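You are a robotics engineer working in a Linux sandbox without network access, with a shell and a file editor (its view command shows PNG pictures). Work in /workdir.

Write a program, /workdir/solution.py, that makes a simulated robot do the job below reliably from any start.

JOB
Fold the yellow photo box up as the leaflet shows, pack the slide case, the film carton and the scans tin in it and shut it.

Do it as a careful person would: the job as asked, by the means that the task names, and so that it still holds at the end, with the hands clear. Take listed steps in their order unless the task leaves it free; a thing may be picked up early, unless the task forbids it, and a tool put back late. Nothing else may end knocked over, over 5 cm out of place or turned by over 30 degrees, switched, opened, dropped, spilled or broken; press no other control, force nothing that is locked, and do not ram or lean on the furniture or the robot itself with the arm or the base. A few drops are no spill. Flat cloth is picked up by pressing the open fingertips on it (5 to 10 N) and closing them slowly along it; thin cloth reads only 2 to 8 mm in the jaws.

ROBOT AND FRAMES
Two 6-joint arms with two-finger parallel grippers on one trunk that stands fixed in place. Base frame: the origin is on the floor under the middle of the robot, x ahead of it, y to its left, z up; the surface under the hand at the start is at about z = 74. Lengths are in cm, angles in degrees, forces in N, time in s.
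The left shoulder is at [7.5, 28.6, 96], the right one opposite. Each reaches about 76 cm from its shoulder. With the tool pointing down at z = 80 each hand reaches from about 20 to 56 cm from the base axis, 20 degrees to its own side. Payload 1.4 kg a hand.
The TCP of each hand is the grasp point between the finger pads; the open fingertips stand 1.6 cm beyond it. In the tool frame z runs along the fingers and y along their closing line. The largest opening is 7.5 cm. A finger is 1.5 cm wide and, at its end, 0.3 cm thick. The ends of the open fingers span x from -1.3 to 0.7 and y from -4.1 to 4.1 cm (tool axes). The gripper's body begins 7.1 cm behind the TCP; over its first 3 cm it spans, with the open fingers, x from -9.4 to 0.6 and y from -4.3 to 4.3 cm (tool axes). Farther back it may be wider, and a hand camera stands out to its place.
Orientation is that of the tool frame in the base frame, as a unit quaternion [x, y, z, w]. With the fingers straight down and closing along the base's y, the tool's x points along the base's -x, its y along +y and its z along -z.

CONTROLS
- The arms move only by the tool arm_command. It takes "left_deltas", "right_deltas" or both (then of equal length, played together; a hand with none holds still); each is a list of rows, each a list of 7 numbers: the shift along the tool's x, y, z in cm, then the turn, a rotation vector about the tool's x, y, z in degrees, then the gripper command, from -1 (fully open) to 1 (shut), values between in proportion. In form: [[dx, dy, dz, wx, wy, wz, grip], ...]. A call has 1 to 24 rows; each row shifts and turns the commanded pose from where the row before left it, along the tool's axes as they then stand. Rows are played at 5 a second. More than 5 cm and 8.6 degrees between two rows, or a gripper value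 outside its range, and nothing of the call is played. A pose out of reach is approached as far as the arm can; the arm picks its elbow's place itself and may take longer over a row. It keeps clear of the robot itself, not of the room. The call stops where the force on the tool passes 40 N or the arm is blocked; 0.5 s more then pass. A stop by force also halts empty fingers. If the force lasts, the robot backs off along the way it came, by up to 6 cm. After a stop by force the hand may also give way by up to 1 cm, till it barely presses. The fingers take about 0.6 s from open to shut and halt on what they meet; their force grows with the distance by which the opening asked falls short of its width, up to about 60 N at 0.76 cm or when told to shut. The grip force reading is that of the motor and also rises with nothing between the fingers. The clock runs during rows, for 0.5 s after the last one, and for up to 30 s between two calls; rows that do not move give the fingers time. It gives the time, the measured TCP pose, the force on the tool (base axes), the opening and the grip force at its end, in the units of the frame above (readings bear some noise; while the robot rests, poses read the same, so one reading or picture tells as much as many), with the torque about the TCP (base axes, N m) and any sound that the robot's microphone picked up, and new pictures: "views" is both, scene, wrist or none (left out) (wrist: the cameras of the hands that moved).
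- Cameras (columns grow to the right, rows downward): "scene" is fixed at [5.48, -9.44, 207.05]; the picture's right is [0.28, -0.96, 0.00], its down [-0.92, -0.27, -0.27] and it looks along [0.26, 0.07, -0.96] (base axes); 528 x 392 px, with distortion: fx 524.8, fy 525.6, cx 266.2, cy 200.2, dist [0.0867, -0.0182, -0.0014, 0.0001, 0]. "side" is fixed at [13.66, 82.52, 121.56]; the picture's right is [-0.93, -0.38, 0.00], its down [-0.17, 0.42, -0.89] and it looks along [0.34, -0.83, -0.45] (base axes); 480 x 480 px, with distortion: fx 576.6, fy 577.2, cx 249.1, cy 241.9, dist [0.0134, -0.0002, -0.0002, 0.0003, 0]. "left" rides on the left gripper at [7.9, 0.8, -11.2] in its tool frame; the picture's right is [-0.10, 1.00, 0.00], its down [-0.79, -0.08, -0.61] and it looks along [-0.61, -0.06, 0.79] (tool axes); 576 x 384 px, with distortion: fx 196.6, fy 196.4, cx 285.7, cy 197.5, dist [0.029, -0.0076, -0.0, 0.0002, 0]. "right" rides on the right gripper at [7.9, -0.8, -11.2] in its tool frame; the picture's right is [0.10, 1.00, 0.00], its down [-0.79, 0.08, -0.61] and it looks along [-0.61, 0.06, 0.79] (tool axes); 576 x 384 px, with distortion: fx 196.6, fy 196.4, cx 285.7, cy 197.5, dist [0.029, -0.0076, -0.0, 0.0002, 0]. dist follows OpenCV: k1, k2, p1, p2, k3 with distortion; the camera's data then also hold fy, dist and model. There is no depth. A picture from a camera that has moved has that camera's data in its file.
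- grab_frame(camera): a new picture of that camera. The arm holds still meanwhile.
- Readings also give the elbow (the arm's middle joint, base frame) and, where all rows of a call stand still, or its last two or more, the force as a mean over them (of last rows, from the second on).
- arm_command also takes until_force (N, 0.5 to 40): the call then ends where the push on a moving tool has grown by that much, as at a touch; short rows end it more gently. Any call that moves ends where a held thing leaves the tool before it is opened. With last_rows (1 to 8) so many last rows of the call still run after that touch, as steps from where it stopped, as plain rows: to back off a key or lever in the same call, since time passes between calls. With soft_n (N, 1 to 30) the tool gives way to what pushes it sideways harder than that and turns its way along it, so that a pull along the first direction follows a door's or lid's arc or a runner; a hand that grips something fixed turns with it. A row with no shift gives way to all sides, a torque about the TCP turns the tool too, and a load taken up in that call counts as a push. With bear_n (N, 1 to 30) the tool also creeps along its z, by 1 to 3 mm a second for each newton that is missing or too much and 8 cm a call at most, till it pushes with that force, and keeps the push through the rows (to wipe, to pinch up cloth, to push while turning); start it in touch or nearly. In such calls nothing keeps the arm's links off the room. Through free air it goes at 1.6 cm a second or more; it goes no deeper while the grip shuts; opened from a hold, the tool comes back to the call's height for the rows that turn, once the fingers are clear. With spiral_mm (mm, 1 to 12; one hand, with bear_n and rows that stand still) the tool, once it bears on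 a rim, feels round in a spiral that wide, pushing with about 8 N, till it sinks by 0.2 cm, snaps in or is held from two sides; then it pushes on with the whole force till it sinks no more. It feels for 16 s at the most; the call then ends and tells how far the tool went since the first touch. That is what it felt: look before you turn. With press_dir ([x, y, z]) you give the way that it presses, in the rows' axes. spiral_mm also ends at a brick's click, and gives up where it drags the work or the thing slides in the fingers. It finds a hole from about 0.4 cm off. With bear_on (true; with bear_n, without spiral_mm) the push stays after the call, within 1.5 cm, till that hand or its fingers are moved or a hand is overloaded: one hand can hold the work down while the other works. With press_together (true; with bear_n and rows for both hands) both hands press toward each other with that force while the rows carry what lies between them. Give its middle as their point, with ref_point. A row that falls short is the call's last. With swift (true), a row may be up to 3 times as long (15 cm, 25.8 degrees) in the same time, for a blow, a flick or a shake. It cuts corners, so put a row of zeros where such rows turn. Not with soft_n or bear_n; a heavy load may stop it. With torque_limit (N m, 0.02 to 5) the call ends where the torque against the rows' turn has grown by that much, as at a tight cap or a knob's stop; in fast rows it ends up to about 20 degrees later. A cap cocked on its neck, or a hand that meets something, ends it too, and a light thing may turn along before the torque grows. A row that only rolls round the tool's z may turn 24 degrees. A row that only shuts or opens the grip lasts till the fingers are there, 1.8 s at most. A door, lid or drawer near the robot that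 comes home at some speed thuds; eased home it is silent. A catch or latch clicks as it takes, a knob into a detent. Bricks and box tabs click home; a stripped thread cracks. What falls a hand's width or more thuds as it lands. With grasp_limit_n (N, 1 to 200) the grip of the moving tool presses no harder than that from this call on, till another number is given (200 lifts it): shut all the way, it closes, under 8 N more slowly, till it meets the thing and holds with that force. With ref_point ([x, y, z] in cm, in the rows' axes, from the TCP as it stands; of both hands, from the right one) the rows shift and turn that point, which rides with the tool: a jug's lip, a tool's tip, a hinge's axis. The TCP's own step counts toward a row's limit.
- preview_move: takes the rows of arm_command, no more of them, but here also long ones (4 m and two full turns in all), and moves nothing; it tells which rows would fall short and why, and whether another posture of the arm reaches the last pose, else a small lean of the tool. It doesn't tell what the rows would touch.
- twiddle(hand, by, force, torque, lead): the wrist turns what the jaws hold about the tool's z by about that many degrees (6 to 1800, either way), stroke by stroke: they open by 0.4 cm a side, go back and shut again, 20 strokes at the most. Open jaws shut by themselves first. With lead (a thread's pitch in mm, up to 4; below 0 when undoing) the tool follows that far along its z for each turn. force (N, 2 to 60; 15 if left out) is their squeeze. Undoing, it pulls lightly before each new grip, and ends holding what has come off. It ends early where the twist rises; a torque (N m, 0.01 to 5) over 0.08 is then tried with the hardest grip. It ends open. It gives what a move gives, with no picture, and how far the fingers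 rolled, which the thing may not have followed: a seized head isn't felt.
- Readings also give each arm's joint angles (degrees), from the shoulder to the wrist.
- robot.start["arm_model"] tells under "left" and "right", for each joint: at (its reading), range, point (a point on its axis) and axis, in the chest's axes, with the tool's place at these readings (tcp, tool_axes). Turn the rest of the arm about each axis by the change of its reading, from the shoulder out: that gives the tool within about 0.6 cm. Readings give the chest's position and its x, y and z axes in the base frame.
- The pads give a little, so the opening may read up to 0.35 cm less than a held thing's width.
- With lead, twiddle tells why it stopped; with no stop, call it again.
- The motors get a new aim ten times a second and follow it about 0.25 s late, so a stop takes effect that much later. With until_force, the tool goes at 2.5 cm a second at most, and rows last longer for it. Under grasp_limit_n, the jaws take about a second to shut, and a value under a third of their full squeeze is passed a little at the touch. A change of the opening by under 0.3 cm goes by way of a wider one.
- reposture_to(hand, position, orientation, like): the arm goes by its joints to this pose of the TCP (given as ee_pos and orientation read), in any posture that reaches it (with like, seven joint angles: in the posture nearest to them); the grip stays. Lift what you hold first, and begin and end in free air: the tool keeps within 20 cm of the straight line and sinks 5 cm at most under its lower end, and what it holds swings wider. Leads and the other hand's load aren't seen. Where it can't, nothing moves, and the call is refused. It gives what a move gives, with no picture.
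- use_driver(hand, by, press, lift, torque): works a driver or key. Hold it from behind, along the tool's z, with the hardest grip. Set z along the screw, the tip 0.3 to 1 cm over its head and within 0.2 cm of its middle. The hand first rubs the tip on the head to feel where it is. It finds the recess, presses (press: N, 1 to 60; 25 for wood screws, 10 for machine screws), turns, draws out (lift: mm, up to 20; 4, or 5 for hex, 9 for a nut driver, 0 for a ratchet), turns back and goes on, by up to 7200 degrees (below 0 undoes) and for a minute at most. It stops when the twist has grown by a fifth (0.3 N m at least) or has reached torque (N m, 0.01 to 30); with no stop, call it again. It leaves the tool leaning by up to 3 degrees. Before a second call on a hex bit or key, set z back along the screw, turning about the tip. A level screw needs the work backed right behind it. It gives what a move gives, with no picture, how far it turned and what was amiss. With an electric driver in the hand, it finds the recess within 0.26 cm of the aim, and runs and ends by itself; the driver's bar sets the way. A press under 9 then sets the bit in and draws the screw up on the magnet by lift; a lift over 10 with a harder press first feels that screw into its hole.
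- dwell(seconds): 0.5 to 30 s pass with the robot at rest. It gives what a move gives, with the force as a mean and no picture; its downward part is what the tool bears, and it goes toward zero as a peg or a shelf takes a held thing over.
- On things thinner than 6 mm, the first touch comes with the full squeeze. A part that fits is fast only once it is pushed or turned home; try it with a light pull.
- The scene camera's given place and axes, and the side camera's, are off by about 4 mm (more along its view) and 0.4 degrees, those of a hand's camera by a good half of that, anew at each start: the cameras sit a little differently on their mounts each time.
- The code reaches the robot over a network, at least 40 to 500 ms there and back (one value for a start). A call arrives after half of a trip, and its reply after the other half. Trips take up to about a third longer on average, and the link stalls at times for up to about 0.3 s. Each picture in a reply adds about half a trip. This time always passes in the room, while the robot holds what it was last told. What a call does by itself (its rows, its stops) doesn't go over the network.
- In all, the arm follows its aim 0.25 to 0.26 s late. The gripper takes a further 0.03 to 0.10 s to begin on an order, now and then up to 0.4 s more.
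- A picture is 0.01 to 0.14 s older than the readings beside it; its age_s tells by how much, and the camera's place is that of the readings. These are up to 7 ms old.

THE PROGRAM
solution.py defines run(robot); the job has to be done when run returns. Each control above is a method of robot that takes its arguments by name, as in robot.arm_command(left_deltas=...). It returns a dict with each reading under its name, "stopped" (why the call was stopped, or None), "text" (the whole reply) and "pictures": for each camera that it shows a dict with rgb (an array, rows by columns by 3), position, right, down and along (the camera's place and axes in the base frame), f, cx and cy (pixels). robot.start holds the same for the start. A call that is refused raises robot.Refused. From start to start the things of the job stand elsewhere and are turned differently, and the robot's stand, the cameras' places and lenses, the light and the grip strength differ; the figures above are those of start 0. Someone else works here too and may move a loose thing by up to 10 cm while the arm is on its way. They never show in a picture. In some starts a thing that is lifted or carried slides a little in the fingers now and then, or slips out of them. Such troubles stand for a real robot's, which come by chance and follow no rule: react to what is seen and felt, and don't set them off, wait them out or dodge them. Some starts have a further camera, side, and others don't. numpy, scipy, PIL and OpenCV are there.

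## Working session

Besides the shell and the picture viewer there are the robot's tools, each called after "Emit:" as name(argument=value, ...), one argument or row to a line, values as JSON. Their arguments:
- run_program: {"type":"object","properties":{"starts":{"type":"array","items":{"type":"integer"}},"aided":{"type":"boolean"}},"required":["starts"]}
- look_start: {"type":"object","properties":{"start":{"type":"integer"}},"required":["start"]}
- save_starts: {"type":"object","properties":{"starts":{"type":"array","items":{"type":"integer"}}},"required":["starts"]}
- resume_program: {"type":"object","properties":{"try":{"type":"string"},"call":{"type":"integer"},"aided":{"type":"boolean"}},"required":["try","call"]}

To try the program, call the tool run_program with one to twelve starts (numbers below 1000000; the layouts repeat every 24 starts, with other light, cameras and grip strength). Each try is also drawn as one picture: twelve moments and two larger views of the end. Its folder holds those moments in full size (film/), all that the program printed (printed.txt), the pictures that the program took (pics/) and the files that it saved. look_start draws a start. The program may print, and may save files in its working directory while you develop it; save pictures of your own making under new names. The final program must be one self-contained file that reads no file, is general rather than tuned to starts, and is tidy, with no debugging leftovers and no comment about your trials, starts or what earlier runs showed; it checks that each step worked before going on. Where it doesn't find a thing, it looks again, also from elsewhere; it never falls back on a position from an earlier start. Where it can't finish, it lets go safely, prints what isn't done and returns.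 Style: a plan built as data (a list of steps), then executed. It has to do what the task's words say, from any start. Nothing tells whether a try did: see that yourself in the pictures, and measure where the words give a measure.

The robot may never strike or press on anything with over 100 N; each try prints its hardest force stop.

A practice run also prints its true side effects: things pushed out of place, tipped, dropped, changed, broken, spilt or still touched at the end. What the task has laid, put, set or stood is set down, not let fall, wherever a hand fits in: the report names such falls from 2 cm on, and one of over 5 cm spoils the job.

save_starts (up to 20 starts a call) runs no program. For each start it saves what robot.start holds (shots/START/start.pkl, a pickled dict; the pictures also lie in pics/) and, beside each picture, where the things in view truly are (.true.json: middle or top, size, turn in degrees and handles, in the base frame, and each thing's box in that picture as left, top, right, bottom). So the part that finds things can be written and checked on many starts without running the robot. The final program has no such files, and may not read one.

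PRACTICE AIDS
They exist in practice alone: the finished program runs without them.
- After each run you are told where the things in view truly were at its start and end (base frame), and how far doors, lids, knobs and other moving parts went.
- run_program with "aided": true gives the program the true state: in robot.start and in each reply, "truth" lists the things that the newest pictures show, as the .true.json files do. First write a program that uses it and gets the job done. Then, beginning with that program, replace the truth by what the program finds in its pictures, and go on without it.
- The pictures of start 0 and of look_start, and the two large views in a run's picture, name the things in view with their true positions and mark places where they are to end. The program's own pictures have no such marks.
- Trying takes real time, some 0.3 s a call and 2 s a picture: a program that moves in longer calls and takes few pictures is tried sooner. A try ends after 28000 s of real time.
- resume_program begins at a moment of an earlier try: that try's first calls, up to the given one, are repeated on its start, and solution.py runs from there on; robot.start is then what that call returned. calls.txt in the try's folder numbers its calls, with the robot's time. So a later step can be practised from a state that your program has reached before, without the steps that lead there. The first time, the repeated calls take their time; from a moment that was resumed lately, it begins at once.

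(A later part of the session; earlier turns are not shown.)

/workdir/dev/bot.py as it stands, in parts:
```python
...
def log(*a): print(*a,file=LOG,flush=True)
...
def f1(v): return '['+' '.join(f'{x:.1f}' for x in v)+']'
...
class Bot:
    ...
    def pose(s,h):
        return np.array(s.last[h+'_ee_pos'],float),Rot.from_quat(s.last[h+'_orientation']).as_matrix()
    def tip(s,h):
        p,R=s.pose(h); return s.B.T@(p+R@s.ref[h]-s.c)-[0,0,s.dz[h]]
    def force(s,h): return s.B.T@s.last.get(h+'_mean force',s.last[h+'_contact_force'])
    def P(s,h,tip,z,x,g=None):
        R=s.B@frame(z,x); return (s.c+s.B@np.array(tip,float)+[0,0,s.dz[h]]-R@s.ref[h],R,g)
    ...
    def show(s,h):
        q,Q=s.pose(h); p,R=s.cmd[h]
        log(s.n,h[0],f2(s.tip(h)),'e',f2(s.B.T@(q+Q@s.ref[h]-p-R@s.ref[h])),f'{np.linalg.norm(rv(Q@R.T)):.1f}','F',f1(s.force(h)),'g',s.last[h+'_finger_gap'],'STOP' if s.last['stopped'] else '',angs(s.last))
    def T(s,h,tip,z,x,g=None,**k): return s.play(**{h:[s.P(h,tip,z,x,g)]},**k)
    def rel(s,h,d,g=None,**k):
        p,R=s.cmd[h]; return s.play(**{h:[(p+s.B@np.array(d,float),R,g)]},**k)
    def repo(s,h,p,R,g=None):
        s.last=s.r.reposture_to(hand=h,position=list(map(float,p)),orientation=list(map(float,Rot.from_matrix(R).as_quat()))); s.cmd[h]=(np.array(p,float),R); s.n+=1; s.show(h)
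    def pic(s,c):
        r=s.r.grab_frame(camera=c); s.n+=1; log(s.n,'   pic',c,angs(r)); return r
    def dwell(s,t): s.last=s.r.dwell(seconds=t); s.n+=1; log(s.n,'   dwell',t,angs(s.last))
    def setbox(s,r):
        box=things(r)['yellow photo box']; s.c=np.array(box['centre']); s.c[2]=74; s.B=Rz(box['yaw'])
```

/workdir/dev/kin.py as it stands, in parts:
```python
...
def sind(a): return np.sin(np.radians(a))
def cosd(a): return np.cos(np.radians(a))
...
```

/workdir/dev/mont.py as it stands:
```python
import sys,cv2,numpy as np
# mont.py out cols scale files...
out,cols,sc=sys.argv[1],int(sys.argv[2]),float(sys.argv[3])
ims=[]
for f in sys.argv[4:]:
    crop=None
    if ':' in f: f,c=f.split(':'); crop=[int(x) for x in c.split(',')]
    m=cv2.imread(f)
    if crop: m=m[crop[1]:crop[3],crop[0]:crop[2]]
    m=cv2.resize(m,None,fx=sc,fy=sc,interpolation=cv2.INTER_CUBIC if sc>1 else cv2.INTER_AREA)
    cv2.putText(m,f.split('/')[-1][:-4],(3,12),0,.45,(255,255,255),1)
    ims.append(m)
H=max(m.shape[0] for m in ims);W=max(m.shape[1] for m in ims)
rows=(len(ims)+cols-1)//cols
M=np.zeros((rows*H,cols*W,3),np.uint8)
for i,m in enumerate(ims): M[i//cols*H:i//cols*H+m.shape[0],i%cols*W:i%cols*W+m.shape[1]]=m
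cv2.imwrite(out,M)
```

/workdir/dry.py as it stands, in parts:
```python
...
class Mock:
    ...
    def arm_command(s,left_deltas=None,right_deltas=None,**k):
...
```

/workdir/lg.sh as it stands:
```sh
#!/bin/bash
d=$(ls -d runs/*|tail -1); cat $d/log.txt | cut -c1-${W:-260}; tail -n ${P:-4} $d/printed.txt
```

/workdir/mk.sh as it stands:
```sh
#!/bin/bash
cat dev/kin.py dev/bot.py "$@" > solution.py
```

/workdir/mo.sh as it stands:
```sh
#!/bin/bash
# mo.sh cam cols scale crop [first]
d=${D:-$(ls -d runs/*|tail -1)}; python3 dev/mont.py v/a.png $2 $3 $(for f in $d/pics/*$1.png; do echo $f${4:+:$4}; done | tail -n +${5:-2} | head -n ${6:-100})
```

```bash
cd /workdir; ./lg.sh; ./mo.sh left 4 2 170,80,400,260
```

```text
1 l [-14.51 10.10 15.99] e [-0.51 0.10 -0.01] 3.4 F [2.5 -0.8 0.4] g 7.5   B46.4,6.8,74.1,-10
2 r [-0.70 -20.98 11.91] e [-0.70 -0.98 -0.09] 3.5 F [-0.6 -0.9 1.1] g 7.5   B46.4,6.8,74.1,-10
3 r [4.05 -0.49 2.02] e [0.05 -0.49 0.02] 1.3 F [-3.8 -3.0 0.8] g 0.0   B46.4,6.8,74.1,-10
4 r [3.85 1.07 0.40] e [-0.15 1.07 2.30] 5.0 F [-1.5 -3.9 13.5] g 0.0   B46.6,8.0,74.1,-10
== pad3
5    pic scene  B46.6,8.0,74.1,-10
6 l [-14.42 0.34 3.12] e [-0.12 0.34 0.12] 0.9 F [-1.4 0.9 0.3] g 7.5   B46.6,8.0,74.1,-10
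7 l [-14.29 0.26 0.16] e [0.01 0.26 -0.00] 0.8 F [3.1 -2.5 3.8] g 7.5 STOP  B46.6,8.0,74.1,-10
8 l [-12.92 0.01 0.23] e [-0.22 0.01 0.13] 0.7 F [-2.6 0.4 0.5] g 7.5   B47.4,7.9,74.1,-9
9    pic left  B47.5,7.9,74.1,-9
10 l [-12.19 -0.15 1.29] e [0.11 -0.15 -0.21] 0.4 F [0.0 -0.2 -1.7] g 7.5   B47.5,7.9,74.1,-9
11    pic left  B47.5,7.9,74.1,-9
12 l [-17.27 0.08 2.03] e [-0.27 0.08 0.03] 1.5 F [1.4 -1.1 -1.0] g 7.5   B47.5,7.9,74.1,-9
== pad15
13    pic scene  B47.5,7.9,74.1,-9
14 l [-14.56 -0.06 2.86] e [-0.26 -0.06 -0.14] 0.8 F [2.3 -0.6 -1.1] g 7.5   B47.5,7.9,74.1,-9
15 l [-14.39 -0.07 0.23] e [-0.09 -0.07 0.01] 0.4 F [0.2 -1.4 5.4] g 7.5 STOP  B47.5,7.9,74.1,-9
16 l [-12.72 -0.18 0.14] e [-0.02 -0.18 0.04] 0.6 F [-3.7 1.0 0.7] g 7.5   B48.5,7.7,74.2,-8
17    pic left  B48.5,7.7,74.2,-8
18 l [-12.11 -0.21 1.26] e [0.19 -0.21 -0.24] 0.8 F [0.3 -0.1 -3.2] g 7.5   B48.5,7.7,74.1,-8
19    pic left  B48.5,7.7,74.1,-8
20 l [-17.31 0.13 1.84] e [-0.31 0.13 -0.16] 1.5 F [1.9 -1.1 -0.8] g 7.5   B48.5,7.7,74.1,-8
== pad28
21    pic scene  B48.5,7.7,74.1,-8
22 l [-14.60 -0.03 2.92] e [-0.30 -0.03 -0.08] 1.0 F [1.8 -1.2 -1.1] g 7.5   B48.5,7.7,74.1,-8
23 l [-14.39 -0.03 0.31] e [-0.09 -0.03 0.03] 0.7 F [-1.1 0.5 5.2] g 7.5 STOP  B48.5,7.7,74.2,-8
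24 l [-14.25 0.12 -0.08] e [-1.55 0.12 -0.18] 3.6 F [-12.6 -0.1 18.5] g 7.5   B48.5,7.7,74.2,-8
25    pic left  B48.5,7.7,74.2,-8
26 l [-12.56 -0.07 1.12] e [-0.26 -0.07 -0.38] 0.9 F [0.4 -0.8 -1.8] g 7.5   B48.5,7.7,74.2,-8
27    pic left  B48.5,7.7,74.2,-8
28 l [-17.26 0.06 1.65] e [-0.26 0.06 -0.35] 1.6 F [1.8 -1.3 -0.9] g 7.5   B48.5,7.7,74.2,-8
== slide
29 l [-18.80 3.64 7.80] e [1.20 -0.36 -0.20] 3.1 F [-2.0 1.6 0.8] g 7.5   B48.5,7.7,74.2,-8
30 r [2.02 0.08 1.55] e [-0.02 1.40 2.65] 6.2 F [3.2 3.0 -1.8] g 0.0   B48.5,7.7,74.2,-8
31 r [-3.29 -0.32 1.39] e [-0.33 1.00 2.49] 6.1 F [4.6 2.4 -1.4] g 0.0   B48.5,7.7,74.2,-8
32    pic scene  B48.5,7.7,74.2,-8
33 r [-3.09 -0.10 1.17] e [-0.13 1.22 3.07] 6.4 F [-0.2 -1.7 1.6] g 0.0   B48.5,7.7,74.2,-8
34 l [-16.51 0.40 0.94] e [-1.01 0.40 -0.06] 3.4 F [0.4 0.8 0.9] g 7.5   B48.5,7.7,74.2,-8
35 l [-15.48 0.03 -0.05] e [0.00 0.00 -0.00] 0.0 F [-0.0 0.2 4.5] g 7.5 STOP  B48.5,7.7,74.2,-8
    ! stopped in row 1 (left hand): the force on the tool passed its limit at 48 N (the readings are from after the stop); the commanded pose is now the measured one
36 l [-15.50 0.06 -0.07] e [0.00 -0.00 -0.00] 0.0 F [0.4 -1.3 5.9] g 7.5 STOP  B48.5,7.7,74.2,-8
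    ! stopped in row 6 (left hand): the force on the tool passed its limit at 46 N (the readings are from after the stop); the commanded pose is now the measured one
37    pic side  B48.5,7.7,74.2,-8
38 l [-15.15 0.32 -0.19] e [-2.25 0.32 0.31] 4.8 F [-11.5 -1.2 22.8] g 7.5   B48.5,7.7,74.2,-8
39 l [-13.32 0.22 0.39] e [-0.62 0.22 -0.11] 1.4 F [-0.7 -0.4 -0.5] g 7.5   B48.5,7.7,74.2,-8
40 l [-12.51 -0.02 1.49] e [-0.21 -0.02 -0.01] 0.5 F [0.1 0.3 -1.5] g 7.5   B48.5,7.7,74.2,-8
41 l [-11.61 -0.01 2.54] e [-0.11 -0.01 0.04] 0.5 F [0.0 -0.8 -1.4] g 7.5   B48.5,7.7,74.2,-8
42    pic side  B48.5,7.7,74.2,-8
43    pic left  B48.5,7.7,74.2,-8
44 l [-17.37 0.32 2.66] e [-0.37 0.32 0.16] 1.9 F [1.7 -1.1 -1.0] g 7.5   B48.5,7.7,74.2,-8
45    dwell 5  B48.5,7.7,74.2,-8
46    pic side  B48.5,7.7,74.2,-8
```

```bash
cd /workdir; python3 - <<'E'
s=open('dev/bot.py').read()
s=s.replace("'g',s.last[h+'_finger_gap'],","'g',s.last[h+'_finger_gap'],*(['o',f1(s.tip(o)),f1(s.force(o))] if np.linalg.norm(s.force(o))>7 else []),").replace("q,Q=s.pose(h); p,R=s.cmd[h]\n","q,Q=s.pose(h); p,R=s.cmd[h]; o='left' if h=='right' else 'right'\n")
s+='''    def bear(s,h,N,d=(0,0,-1),on=True,n=6):
        R=s.cmd[h][1]; s.last=s.r.arm_command(**{h+'_deltas':[[0.]*6+[float(s.grip[h])]]*n},bear_n=N,press_dir=[float(v) for v in R.T@s.B@np.array(d,float)],**({'bear_on':True} if on else {})); s.n+=1
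        s.cmd[h]=s.pose(h); s.show(h); s.extra()
    def extra(s):
        extra=[l for l in s.last['text'].split('\\n') if not l.startswith(('left_','right_','time_s','chest','left joints','right joints','stops so far')) and 'as much as was asked' not in l]
        if extra: log('    !',' | '.join(extra)[:300])
'''
open('dev/bot.py','w').write(s)
E
cat > dev/e3.py <<'E'
def run(robot):
    b=Bot(robot); b.setbox(robot.start); T=b.T
    zr=[0,.6,-1]; xr=[-1,-.3,0]
    b.repo('left',*b.P('left',[-14,10,16],[0,0,-1],[0,1,0])[:2])
    b.repo('right',*b.P('right',[0,-20,12],zr,xr)[:2])
    T('right',[5,0,2],zr,xr,g=1)
    T('right',[5,0,.2],zr,xr,step=.7)
    b.bear('right',22)
    for name,th,g,x,ref in (('pad3',3,-1,[0,1,0],[0,-3.75,1.6]),('pad15',15,-1,[0,1,0],[0,-3.75,1.6])):
        log('==',name); b.setbox(b.pic('scene')); zl=[sind(th),-.15,-cosd(th)]; b.ref['left']=np.array(ref); b.dz['left']=0
        T('left',[-14.3,0,3],zl,x,g=g,hold=2)
        T('left',[-14.3,0,-1],zl,x,until_force=4,step=.3)
        b.dz['left']=b.tip('left')[2]
        T('left',[-12.7,0,0.1],zl,x,step=.3)
        b.pic('left')
        T('left',[-12.3,0,1.5],zl,x,step=1.5)
        b.pic('left')
        T('left',[-17,0,2],zl,x)
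    log('== slide'); T('left',[-20,4,8],[0,0,-1],x)
    b.rel('right',[0,0,0],n=2); b.rel('right',[0,0,2]); b.bear('right',8,on=False); b.rel('right',[-5,0,0],step=1); b.setbox(b.pic('scene')); b.bear('right',15)
    if b.c[0]>44: return
    th=22; zl=[sind(th),-.15,-cosd(th)]
    T('left',[-15.5,0,1],zl,x); T('left',[-15.2,0,-1.5],zl,x); T('left',[-13.1,0,-1.5],zl,x,step=.5); b.pic('side')
    for xx,z in ((-12.9,-.5),(-12.7,.5),(-12.3,1.5),(-11.5,2.5)): T('left',[xx,0,z],zl,x,step=.5)
    b.pic('side'); b.pic('left')
    T('left',[-17,0,2.5],zl,x); b.dwell(5); b.pic('side')
E
./mk.sh dev/e3.py; python3 dry.py 4
```

```text
  CLEARANCE (np.float64(0.2187376457224206), (np.int64(13), np.int64(10)), 5)
7 l [-14.30 0.00 3.00] e [0.00 -0.00 -0.00] 0.0 F [-0.0 0.8 0.3] g 7.5   B46.4,6.8,74.1,-10
--
  CLEARANCE (np.float64(-0.3497827566949301), (np.int64(13), np.int64(10)), 4)
8 l [-14.30 0.00 -1.00] e [0.00 -0.00 -0.00] 0.0 F [-0.0 0.8 0.3] g 7.5   B46.4,6.8,74.1,-10
--
  CLEARANCE (np.float64(0.14841903629224307), (np.int64(5), np.int64(10)), 5)
9 l [-12.70 0.00 0.10] e [0.00 0.00 -0.00] 0.0 F [-0.0 0.8 0.3] g 7.5   B46.4,6.8,74.1,-10
--
  CLEARANCE (np.float64(-0.24920989269485894), (np.int64(13), np.int64(10)), 0)
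11 l [-12.30 0.00 1.50] e [0.00 0.00 -0.00] 0.0 F [-0.0 0.8 0.3] g 7.5   B46.4,6.8,74.1,-10
--
  CLEARANCE (np.float64(0.16610961459123974), (np.int64(13), np.int64(10)), 0)
13 l [-17.00 0.00 2.00] e [0.00 0.00 -0.00] 0.0 F [-0.0 0.8 0.3] g 7.5   B46.4,6.8,74.1,-10
--
  CLEARANCE (np.float64(0.35925380467686896), (np.int64(13), np.int64(10)), 5)
17 l [-12.70 0.00 0.10] e [0.00 0.00 -0.00] 0.0 F [-0.0 0.8 0.3] g 7.5   B46.4,6.8,74.1,-10
--
  CLEARANCE (np.float64(-0.010478020427494572), (np.int64(13), np.int64(10)), 0)
19 l [-12.30 0.00 1.50] e [0.00 0.00 -0.00] 0.0 F [-0.0 0.8 0.3] g 7.5   B46.4,6.8,74.1,-10
dry ok
```

Emit:
run_program(
  starts=[4],
  aided=true,
)

```text
start 4: the program ran to its end; ended at 44 s after 28 calls; force stops 0; side effects: lab box is still touched; picture: runs/014_start4/film.png
truly, at the start (base frame, cm): yellow photo box middle [46.4, 6.8, 74.1], turned -10.0 degrees; slide case middle [43.4, -26.5, 75.1], turned -178.0 degrees; yellow photo box inside top [46.4, 7.0, 74.3], turned -10.0 degrees; film carton middle [68.9, -16.6, 75.9], turned 145.0 degrees; scans tin middle [48.6, -15.7, 74.9], turned 83.0 degrees; yellow photo box left side middle [35.3, 8.9, 74.1], turned to -0.0 degrees (shut 90.0, open 0.0); yellow photo box left front ear middle [33.4, -1.2, 74.1], turned to -0.0 degrees (shut 90.0, open 0.0); yellow photo box left back ear middle [37.1, 18.9, 74.1], turned to 0.0 degrees (shut 90.0, open 0.0); yellow photo box front wall middle [44.5, -3.3, 74.1], turned to -0.0 degrees (shut 90.0, open 0.0); yellow photo box inner wall middle [43.5, -9.2, 74.1], turned to -0.0 degrees (shut 90.0, open 0.0); yellow photo box wall top middle [44.0, -6.3, 74.1], turned to -0.0 degrees (shut 90.0, open 0.0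); yellow photo box back wall middle [48.3, 17.0, 74.1], turned to -0.0 degrees (shut 90.0, open 0.0); yellow photo box left lid wing middle [40.0, 28.8, 74.1], turned to 0.0 degrees (shut 90.0, open 0.0); yellow photo box right front ear middle [55.7, -5.3, 74.1], turned to -0.0 degrees (shut 90.0, open 0.0); yellow photo box right side middle [57.5, 4.8, 74.1], turned to -0.0 degrees (shut 90.0, open 0.0); yellow photo box lid middle [50.0, 26.6, 74.1], turned to 0.0 degrees (shut 90.0, open 0.0)
truly, at the end (base frame, cm): yellow photo box middle [44.6, 9.2, 74.1], turned -12.0 degrees; slide case middle [43.4, -26.5, 75.1], turned -178.0 degrees; yellow photo box inside top [44.6, 9.3, 74.3], turned -12.0 degrees; film carton middle [68.9, -16.6, 75.9], turned 145.0 degrees; scans tin middle [48.6, -15.7, 74.9], turned 83.0 degrees; yellow photo box right side middle [55.7, 6.8, 74.2], turned to 0.2 degrees (shut 90.0, open 0.0); yellow photo box front wall middle [42.5, -0.9, 74.1], turned to 0.0 degrees (shut 90.0, open 0.0); yellow photo box left side middle [33.5, 11.5, 74.2], turned to 0.7 degrees (shut 90.0, open 0.0); yellow photo box right front ear middle [53.5, -3.2, 74.2], turned to 0.0 degrees (shut 90.0, open 0.0); yellow photo box wall top middle [41.8, -3.9, 74.2], turned to 0.0 degrees (shut 90.0, open 0.0); yellow photo box left back ear middle [35.7, 21.5, 74.2], turned to 0.1 degrees (shut 90.0, open 0.0); yellow photo box back wall middle [46.7, 19.3, 74.1], turned to 0.0 degrees (shut 90.0, open 0.0); yellow photo box right back ear middle [57.8, 16.9, 74.2], turned to 0.2 degrees (shut 90.0, open 0.0); yellow photo box inner wall middle [41.2, -6.7, 74.2], turned to -0.0 degrees (shut 90.0, open 0.0); yellow photo box left front ear middle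 [31.4, 1.5, 74.2], turned to -0.0 degrees (shut 90.0, open 0.0); yellow photo box left lid wing middle [38.8, 31.3, 74.2], turned to 0.0 degrees (shut 90.0, open 0.0)
truly, parts that move: yellow photo box left side turns from 90 (shut) to 0 (open) degrees: -0 at the start, -0 to 1 on the way, 0.7 at the end; yellow photo box left front ear turns from 90 (shut) to 0 (open) degrees: -0 at the start, -0 to -0 on the way, -0 at the end; yellow photo box left back ear turns from 90 (shut) to 0 (open) degrees: 0 at the start, 0 to 0.1 on the way, 0.1 at the end; yellow photo box front wall turns from 90 (shut) to 0 (open) degrees: -0 at the start, -0 to -0 on the way, 0 at the end; yellow photo box inner wall turns from 90 (shut) to 0 (open) degrees: -0 at the start, -0 to -0 on the way, -0 at the end; yellow photo box wall top turns from 90 (shut) to 0 (open) degrees: -0 at the start, -0 to -0 on the way, 0 at the end; yellow photo box back wall turns from 90 (shut) to 0 (open) degrees: -0 at the start, -0 to -0 on the way, 0 at the end; yellow photo box left lid wing turns from 90 (shut) to 0 (open) degrees: 0 at the start, 0 to 0 on the way, 0 at the end
```

```bash
cd /workdir; ./lg.sh; ./mo.sh left 4 2 170,80,400,260
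```

```text
1 l [-14.55 10.06 15.95] e [-0.55 0.06 -0.05] 3.1 F [2.4 -0.9 0.4] g 7.5   B46.4,6.8,74.1,-10
2 r [-0.65 -20.97 11.85] e [-0.65 -0.97 -0.15] 4.0 F [-0.3 -0.2 1.4] g 7.5   B46.4,6.8,74.1,-10
3 r [5.42 0.33 2.32] e [0.42 0.33 0.32] 2.1 F [-3.3 -2.8 -0.3] g 0.0   B46.4,6.8,74.1,-10
4 r [4.79 0.02 0.66] e [-0.21 0.02 0.46] 0.7 F [-4.9 -4.7 4.4] g 0.0   B46.4,6.9,74.1,-10
5 r [4.55 0.52 0.11] e [-0.00 -0.00 -0.00] 0.0 F [-0.3 -6.7 14.9] g 0.0   B46.5,7.3,74.1,-10
== pad3
6    pic scene  B46.5,7.3,74.1,-10
7 l [-14.39 0.33 2.98] e [-0.09 0.33 -0.02] 0.8 F [-0.1 -0.2 0.3] g 7.5 o [4.5 0.2 0.1] [0.2 -9.3 20.9]   B46.5,7.5,74.1,-10
  CLEARANCE (np.float64(0.06942081203857375), (np.int64(13), np.int64(10)), 5)
8 l [-14.27 0.28 0.16] e [0.03 0.28 -0.00] 0.5 F [3.0 -1.9 3.1] g 7.5 o [4.5 0.3 0.1] [1.0 -8.6 21.1] STOP  B46.5,7.6,74.1,-10
  CLEARANCE (np.float64(-0.05789856315364661), (np.int64(13), np.int64(10)), 4)
9 l [-13.69 0.15 0.26] e [-0.99 0.15 0.16] 2.1 F [-4.2 1.6 0.7] g 7.5 o [4.5 0.3 0.1] [0.6 -8.5 20.5]   B46.5,7.6,74.1,-10
10    pic left  B46.5,7.6,74.1,-10
  CLEARANCE (np.float64(-0.3114042578032119), (np.int64(13), np.int64(10)), 0)
11 l [-12.26 -0.29 1.26] e [0.04 -0.29 -0.24] 0.4 F [-0.0 -0.3 -0.9] g 7.5 o [4.5 0.3 0.1] [0.4 -9.1 21.2]   B46.5,7.6,74.1,-10
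12    pic left  B46.5,7.6,74.1,-10
  CLEARANCE (np.float64(0.4321047040648818), (np.int64(13), np.int64(10)), 0)
13 l [-17.36 -0.00 1.95] e [-0.36 -0.00 -0.05] 1.4 F [1.8 -0.1 -1.3] g 7.5 o [4.5 0.3 0.1] [0.4 -9.2 21.3]   B46.5,7.6,74.1,-10
== pad15
14    pic scene  B46.5,7.7,74.1,-10
15 l [-14.61 -0.11 2.88] e [-0.31 -0.11 -0.12] 0.9 F [2.1 -1.0 -1.1] g 7.5 o [4.6 -0.0 0.1] [-0.0 -9.5 21.5]   B46.5,7.7,74.1,-10
16 l [-14.46 -0.18 0.20] e [-0.16 -0.18 0.03] 0.7 F [-1.0 0.8 4.6] g 7.5 o [4.6 0.0 0.1] [4.5 -6.5 22.1] STOP  B46.5,7.7,74.1,-10
17 l [-13.62 -0.05 -0.00] e [-0.92 -0.05 -0.10] 1.9 F [-5.1 0.2 3.3] g 7.5 o [4.6 0.0 0.0] [1.4 -6.8 22.5]   B46.5,7.7,74.1,-10
18    pic left  B46.5,7.7,74.1,-10
19 l [-12.70 -0.17 1.23] e [-0.40 -0.17 -0.27] 1.0 F [-0.9 -0.7 -1.1] g 7.5 o [4.6 0.1 0.0] [1.9 -7.8 21.1]  LS=1 B46.5,7.8,74.1,-10
20    pic left LS=1 B46.5,7.8,74.1,-10
21 l [-17.30 0.09 1.87] e [-0.30 0.09 -0.13] 1.4 F [1.3 -1.1 -1.3] g 7.5 o [4.5 0.1 0.0] [0.0 -9.3 22.3]  LS=1 B46.5,7.8,74.1,-10
== slide
22 l [-19.34 3.61 7.68] e [0.66 -0.39 -0.32] 2.1 F [0.5 -0.2 -1.2] g 7.5 o [4.5 0.1 0.0] [0.3 -9.0 23.3]  LS=1 B46.5,7.8,74.1,-10
23 r [4.53 0.12 0.03] e [-0.08 0.50 -0.08] 1.8 F [0.2 -8.7 22.5] g 0.0  LS=1 B46.6,7.8,74.1,-10
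24 r [4.68 0.07 0.46] e [0.07 0.45 -1.65] 0.8 F [3.9 -0.5 8.8] g 0.0  LS=1 B46.6,7.8,74.1,-10
25 r [4.73 0.00 0.41] e [0.00 0.00 0.00] 0.0 F [-1.2 -3.5 9.0] g 0.0  LS=1 B46.6,7.8,74.1,-10
26 r [1.99 0.87 0.58] e [2.26 0.86 0.17] 5.2 F [6.8 -2.8 13.2] g 0.0  LS=1 B44.6,9.1,74.1,-12
27    pic scene LS=1 B44.6,9.2,74.1,-12
28 r [4.10 -0.11 0.49] e [0.00 0.00 -0.00] 0.0 F [5.7 -3.6 15.4] g 0.0  LS=1 B44.6,9.2,74.1,-12
```

```bash
cd /workdir
cat > dev/e5.py <<'E'
def run(robot):
    b=Bot(robot); b.setbox(b.pic('scene')); T=b.T
    b.rel('right',[-4,0,0],step=.5); b.setbox(b.pic('scene')); b.rel('right',[1.5,0,0],step=1); b.bear('right',18); b.setbox(b.pic('scene'))
    if b.c[0]>43: return
    x=[0,1,0]; b.ref['left']=np.array([0,-3.75,1.6])
    th=22; zl=[sind(th),-.15,-cosd(th)]
    T('left',[-15.5,4,1],zl,x); T('left',[-15.2,4,-1.5],zl,x); T('left',[-13.1,4,-1.5],zl,x,step=.5); b.pic('side')
    for xx,z in ((-12.9,-1),(-12.8,-.5),(-12.7,0),(-12.6,.5),(-12.2,1.2),(-11.5,2),(-10.5,2.8)): T('left',[xx,4,z],zl,x,step=.3,hold=2)
    b.pic('side'); b.pic('left')
    T('left',[-16,4,2.8],zl,x); b.dwell(5); b.pic('side')
E
./mk.sh dev/e5.py; python3 dry.py 4
```

```text
dry ok
```

Emit:
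resume_program(
  try="014_start4",
  call=28,
  aided=true,
)

```text
start 4: the program ran to its end; ended at 80 s after 22 calls; force stops 0; side effects: lab box is still touched; picture: runs/015_start4/film.png
truly, at the start (base frame, cm): yellow photo box middle [46.4, 6.8, 74.1], turned -10.0 degrees; slide case middle [43.4, -26.5, 75.1], turned -178.0 degrees; yellow photo box inside top [46.4, 7.0, 74.3], turned -10.0 degrees; film carton middle [68.9, -16.6, 75.9], turned 145.0 degrees; scans tin middle [48.6, -15.7, 74.9], turned 83.0 degrees; yellow photo box left side middle [35.3, 8.9, 74.1], turned to -0.0 degrees (shut 90.0, open 0.0); yellow photo box left front ear middle [33.4, -1.2, 74.1], turned to -0.0 degrees (shut 90.0, open 0.0); yellow photo box left back ear middle [37.1, 18.9, 74.1], turned to 0.0 degrees (shut 90.0, open 0.0); yellow photo box front wall middle [44.5, -3.3, 74.1], turned to -0.0 degrees (shut 90.0, open 0.0); yellow photo box inner wall middle [43.5, -9.2, 74.1], turned to -0.0 degrees (shut 90.0, open 0.0); yellow photo box wall top middle [44.0, -6.3, 74.1], turned to -0.0 degrees (shut 90.0, open 0.0); yellow photo box back wall middle [48.3, 17.0, 74.1], turned to -0.0 degrees (shut 90.0, open 0.0); yellow photo box left lid wing middle [40.0, 28.8, 74.1], turned to 0.0 degrees (shut 90.0, open 0.0); yellow photo box right front ear middle [55.7, -5.3, 74.1], turned to -0.0 degrees (shut 90.0, open 0.0); yellow photo box right side middle [57.5, 4.8, 74.1], turned to -0.0 degrees (shut 90.0, open 0.0); yellow photo box lid middle [50.0, 26.6, 74.1], turned to 0.0 degrees (shut 90.0, open 0.0)
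truly, at the end (base frame, cm): yellow photo box middle [41.7, 10.9, 74.1], turned -14.0 degrees; slide case middle [43.4, -26.5, 75.1], turned -178.0 degrees; yellow photo box inside top [41.7, 11.0, 74.3], turned -14.0 degrees; film carton middle [68.9, -16.6, 75.9], turned 145.0 degrees; scans tin middle [48.6, -15.7, 74.9], turned 83.0 degrees; yellow photo box left side middle [30.7, 13.5, 74.6], turned to 9.0 degrees (shut 90.0, open 0.0); yellow photo box right side middle [52.7, 8.2, 74.2], turned to 0.2 degrees (shut 90.0, open 0.0); yellow photo box left back ear middle [33.2, 23.5, 74.6], turned to 0.2 degrees (shut 90.0, open 0.0); yellow photo box front wall middle [39.2, 0.8, 74.2], turned to 0.1 degrees (shut 90.0, open 0.0); yellow photo box right front ear middle [50.2, -1.8, 74.2], turned to 0.0 degrees (shut 90.0, open 0.0); yellow photo box wall top middle [38.5, -2.1, 74.2], turned to 0.0 degrees (shut 90.0, open 0.0); yellow photo box back wall middle [44.1, 20.9, 74.1], turned to 0.0 degrees (shut 90.0, open 0.0); yellow photo box right back ear middle [55.1, 18.1, 74.2], turned to 0.2 degrees (shut 90.0, open 0.0); yellow photo box inner wall middle [37.8, -4.9, 74.2], turned to -0.0 degrees (shut 90.0, open 0.0); yellow photo box left front ear middle [28.3, 3.6, 74.6], turned to -0.0 degrees (shut 90.0, open 0.0); yellow photo box left lid wing middle [36.6, 33.2, 74.2], turned to 0.0 degrees (shut 90.0, open 0.0)
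truly, parts that move: yellow photo box left side turns from 90 (shut) to 0 (open) degrees: -0 at the start, -0 to 26 on the way, 9 at the end; yellow photo box left front ear turns from 90 (shut) to 0 (open) degrees: -0 at the start, -0 to -0 on the way, -0 at the end; yellow photo box left back ear turns from 90 (shut) to 0 (open) degrees: 0 at the start, 0 to 0.2 on the way, 0.2 at the end; yellow photo box front wall turns from 90 (shut) to 0 (open) degrees: -0 at the start, -0 to 0.1 on the way, 0.1 at the end; yellow photo box inner wall turns from 90 (shut) to 0 (open) degrees: -0 at the start, -0 to -0 on the way, -0 at the end; yellow photo box wall top turns from 90 (shut) to 0 (open) degrees: -0 at the start, -0 to -0 on the way, 0 at the end; yellow photo box back wall turns from 90 (shut) to 0 (open) degrees: -0 at the start, -0 to -0 on the way, 0 at the end; yellow photo box left lid wing turns from 90 (shut) to 0 (open) degrees: 0 at the start, 0 to 0.1 on the way, 0 at the end
```

```bash
cd /workdir; ./lg.sh
```

```text
1    pic scene LS=1 B44.6,9.2,74.1,-12
2 r [0.68 0.61 0.68] e [0.57 0.75 0.17] 1.9 F [7.0 -1.2 13.1] g 0.0  LS=1 B41.7,10.7,74.1,-13
3    pic scene LS=1 B41.7,10.7,74.1,-13
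4 r [4.08 -0.33 0.55] e [-0.70 0.62 0.04] 1.6 F [-0.2 -2.2 11.2] g 0.0  LS=1 B41.7,10.7,74.1,-13
5 r [3.99 -0.27 0.40] e [-0.00 -0.00 -0.00] 0.0 F [2.2 -3.1 17.1] g 0.0  LS=1 B41.7,10.7,74.1,-13
6    pic scene LS=1 B41.7,10.7,74.1,-13
7 l [-17.36 4.64 0.72] e [-1.86 0.64 -0.28] 4.8 F [0.8 -0.3 -2.3] g 7.5 o [4.0 -0.3 0.4] [3.2 -4.4 19.1]  LS=1 B41.7,10.7,74.1,-13
8 l [-15.94 4.31 -1.54] e [-0.74 0.31 -0.04] 1.8 F [0.6 0.5 1.7] g 7.5 o [4.0 -0.3 0.4] [2.6 -4.2 17.8]  LS=1 B41.7,10.7,74.1,-13
9 l [-13.22 3.97 -1.51] e [-0.12 -0.03 -0.01] 0.3 F [-1.6 -0.4 0.6] g 7.5 o [4.0 -0.3 0.4] [2.0 -4.8 18.3]   B41.6,10.8,74.1,-13
10    pic side  B41.6,10.8,74.1,-13
11 l [-13.19 3.98 -1.26] e [-0.29 -0.02 -0.26] 0.5 F [-0.9 -0.7 -2.6] g 7.5 o [4.0 -0.3 0.4] [2.8 -4.1 18.7]  LS=2 B41.6,10.8,74.1,-13
12 l [-13.28 4.05 -0.81] e [-0.48 0.05 -0.31] 1.1 F [-1.1 -0.4 -3.1] g 7.5 o [4.0 -0.3 0.4] [2.6 -3.8 18.9]  LS=4 B41.6,10.8,74.1,-13
13 l [-13.36 4.11 -0.31] e [-0.66 0.11 -0.31] 1.4 F [-1.2 0.2 -3.8] g 7.5 o [4.0 -0.2 0.4] [2.7 -4.1 19.1]  LS=6 B41.6,10.8,74.1,-13
14 l [-13.46 4.13 0.06] e [-0.86 0.13 -0.44] 2.0 F [-1.5 -0.5 -4.2] g 7.5 o [4.0 -0.2 0.4] [2.9 -3.7 18.9]  LS=7 B41.6,10.8,74.1,-13
15 l [-13.48 4.22 0.64] e [-1.28 0.22 -0.56] 2.7 F [-2.1 -0.6 -4.9] g 7.5 o [4.0 -0.2 0.4] [2.7 -3.7 18.7]  LS=11 B41.6,10.8,74.1,-13
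16 l [-13.26 4.25 1.33] e [-1.76 0.25 -0.67] 4.0 F [-2.9 -0.2 -6.2] g 7.5 o [4.0 -0.2 0.4] [3.1 -3.9 19.0]  LS=18 B41.6,10.8,74.1,-13
17 l [-12.92 4.41 2.02] e [-2.42 0.41 -0.78] 5.6 F [-4.4 -0.5 -4.5] g 7.5 o [4.0 -0.2 0.4] [3.0 -3.5 18.1]  LS=26 B41.7,10.8,74.1,-14
18    pic side LS=26 B41.7,10.8,74.1,-14
19    pic left LS=26 B41.7,10.8,74.1,-14
20 l [-16.12 4.08 2.75] e [-0.12 0.08 -0.05] 1.8 F [0.9 -0.1 0.4] g 7.5 o [4.0 -0.2 0.4] [2.9 -5.2 19.0]  LS=9 B41.7,10.8,74.1,-14
21    dwell 5 LS=9 B41.7,10.9,74.1,-14
22    pic side LS=9 B41.7,10.9,74.1,-14
```

```bash
cd /workdir && ls -la . dev runs start0 start0/pics
```

```text
.:
total 68
drwxr-xr-x  8 agent agent  4096 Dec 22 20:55 .
drwxr-xr-x 22 root  root   4096 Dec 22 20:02 ..
drwxr-xr-x  2 agent agent  4096 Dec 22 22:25 dev
-rw-r--r--  1 agent agent  1643 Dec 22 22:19 dry.py
-rwxr-xr-x  1 agent agent   106 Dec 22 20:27 lg.sh
-rwxr-xr-x  1 agent agent    57 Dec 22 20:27 mk.sh
-rwxr-xr-x  1 agent agent   209 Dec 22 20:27 mo.sh
drwxr-xr-x  2 agent agent  4096 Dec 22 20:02 pics
drwxr-xr-x 15 agent agent  4096 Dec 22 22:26 runs
drwxr-xr-x 26 agent agent  4096 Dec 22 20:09 shots
-rw-r--r--  1 agent agent 10481 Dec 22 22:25 solution.py
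drwxr-xr-x  3 agent agent  4096 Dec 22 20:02 start0
-rw-r--r--  1 agent agent   241 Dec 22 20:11 tr.py
drwxr-xr-x  2 agent agent  4096 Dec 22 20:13 v

dev:
total 652
drwxr-xr-x 2 agent agent   4096 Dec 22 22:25 .
drwxr-xr-x 8 agent agent   4096 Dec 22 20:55 ..
-rw-r--r-- 1 agent agent   2187 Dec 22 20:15 base0.py
-rw-r--r-- 1 agent agent   3129 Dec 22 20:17 base1.py
-rw-r--r-- 1 agent agent   5876 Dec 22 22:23 bot.py
-rw-r--r-- 1 agent agent    899 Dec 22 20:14 cam.py
-rw-r--r-- 1 agent agent    800 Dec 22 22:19 col.npy
-rw-r--r-- 1 agent agent    796 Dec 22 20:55 e1.py
-rw-r--r-- 1 agent agent    910 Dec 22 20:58 e2.py
-rw-r--r-- 1 agent agent   1430 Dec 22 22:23 e3.py
-rw-r--r-- 1 agent agent   2345 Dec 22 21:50 e4.py
-rw-r--r-- 1 agent agent    668 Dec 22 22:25 e5.py
-rw-r--r-- 1 agent agent   3470 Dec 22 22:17 fitcol.py
-rw-r--r-- 1 agent agent   1490 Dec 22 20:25 fitkin.py
-rw-r--r-- 1 agent agent    409 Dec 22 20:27 idn.py
-rw-r--r-- 1 agent agent   3937 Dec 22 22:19 kin.py
-rw-r--r-- 1 agent agent    730 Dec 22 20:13 mont.py
-rw-r--r-- 1 agent agent   1697 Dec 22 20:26 outl.py
-rw-r--r-- 1 agent agent 587680 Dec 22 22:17 prev.pkl

runs:
total 60
drwxr-xr-x 15 agent agent 4096 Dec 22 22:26 .
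drwxr-xr-x  8 agent agent 4096 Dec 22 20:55 ..
drwxr-xr-x  4 agent agent 4096 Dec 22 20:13 003_start0
drwxr-xr-x  4 agent agent 4096 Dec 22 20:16 004_start9
drwxr-xr-x  4 agent agent 4096 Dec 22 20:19 005_start9
drwxr-xr-x  4 agent agent 4096 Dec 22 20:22 006_start9
drwxr-xr-x  4 agent agent 4096 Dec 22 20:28 007_start9
drwxr-xr-x  4 agent agent 4096 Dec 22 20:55 008_start9
drwxr-xr-x  4 agent agent 4096 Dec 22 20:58 009_start9
drwxr-xr-x  4 agent agent 4096 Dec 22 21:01 010_start9
drwxr-xr-x  4 agent agent 4096 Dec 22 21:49 011_start4
drwxr-xr-x  4 agent agent 4096 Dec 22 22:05 012_start4
drwxr-xr-x  4 agent agent 4096 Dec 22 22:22 013_start4
drwxr-xr-x  4 agent agent 4096 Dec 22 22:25 014_start4
drwxr-xr-x  4 agent agent 4096 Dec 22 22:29 015_start4

start0:
total 12
drwxr-xr-x 3 agent agent 4096 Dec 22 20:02 .
drwxr-xr-x 8 agent agent 4096 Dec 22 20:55 ..
drwxr-xr-x 2 agent agent 4096 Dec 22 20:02 pics

start0/pics:
total 1260
drwxr-xr-x 2 agent agent   4096 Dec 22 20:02 .
drwxr-xr-x 3 agent agent   4096 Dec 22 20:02 ..
-rw-r--r-- 1 agent agent    270 Jan  1  1970 000_left.json
-rw-r--r-- 1 agent agent 267637 Jan  1  1970 000_left.png
-rw-r--r-- 1 agent agent    271 Jan  1  1970 000_right.json
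-rw-r--r-- 1 agent agent 280597 Jan  1  1970 000_right.png
-rw-r--r-- 1 agent agent    273 Jan  1  1970 000_scene.json
-rw-r--r-- 1 agent agent 325753 Jan  1  1970 000_scene.png
-rw-r--r-- 1 agent agent    275 Jan  1  1970 000_side.json
-rw-r--r-- 1 agent agent 383863 Jan  1  1970 000_side.png
```

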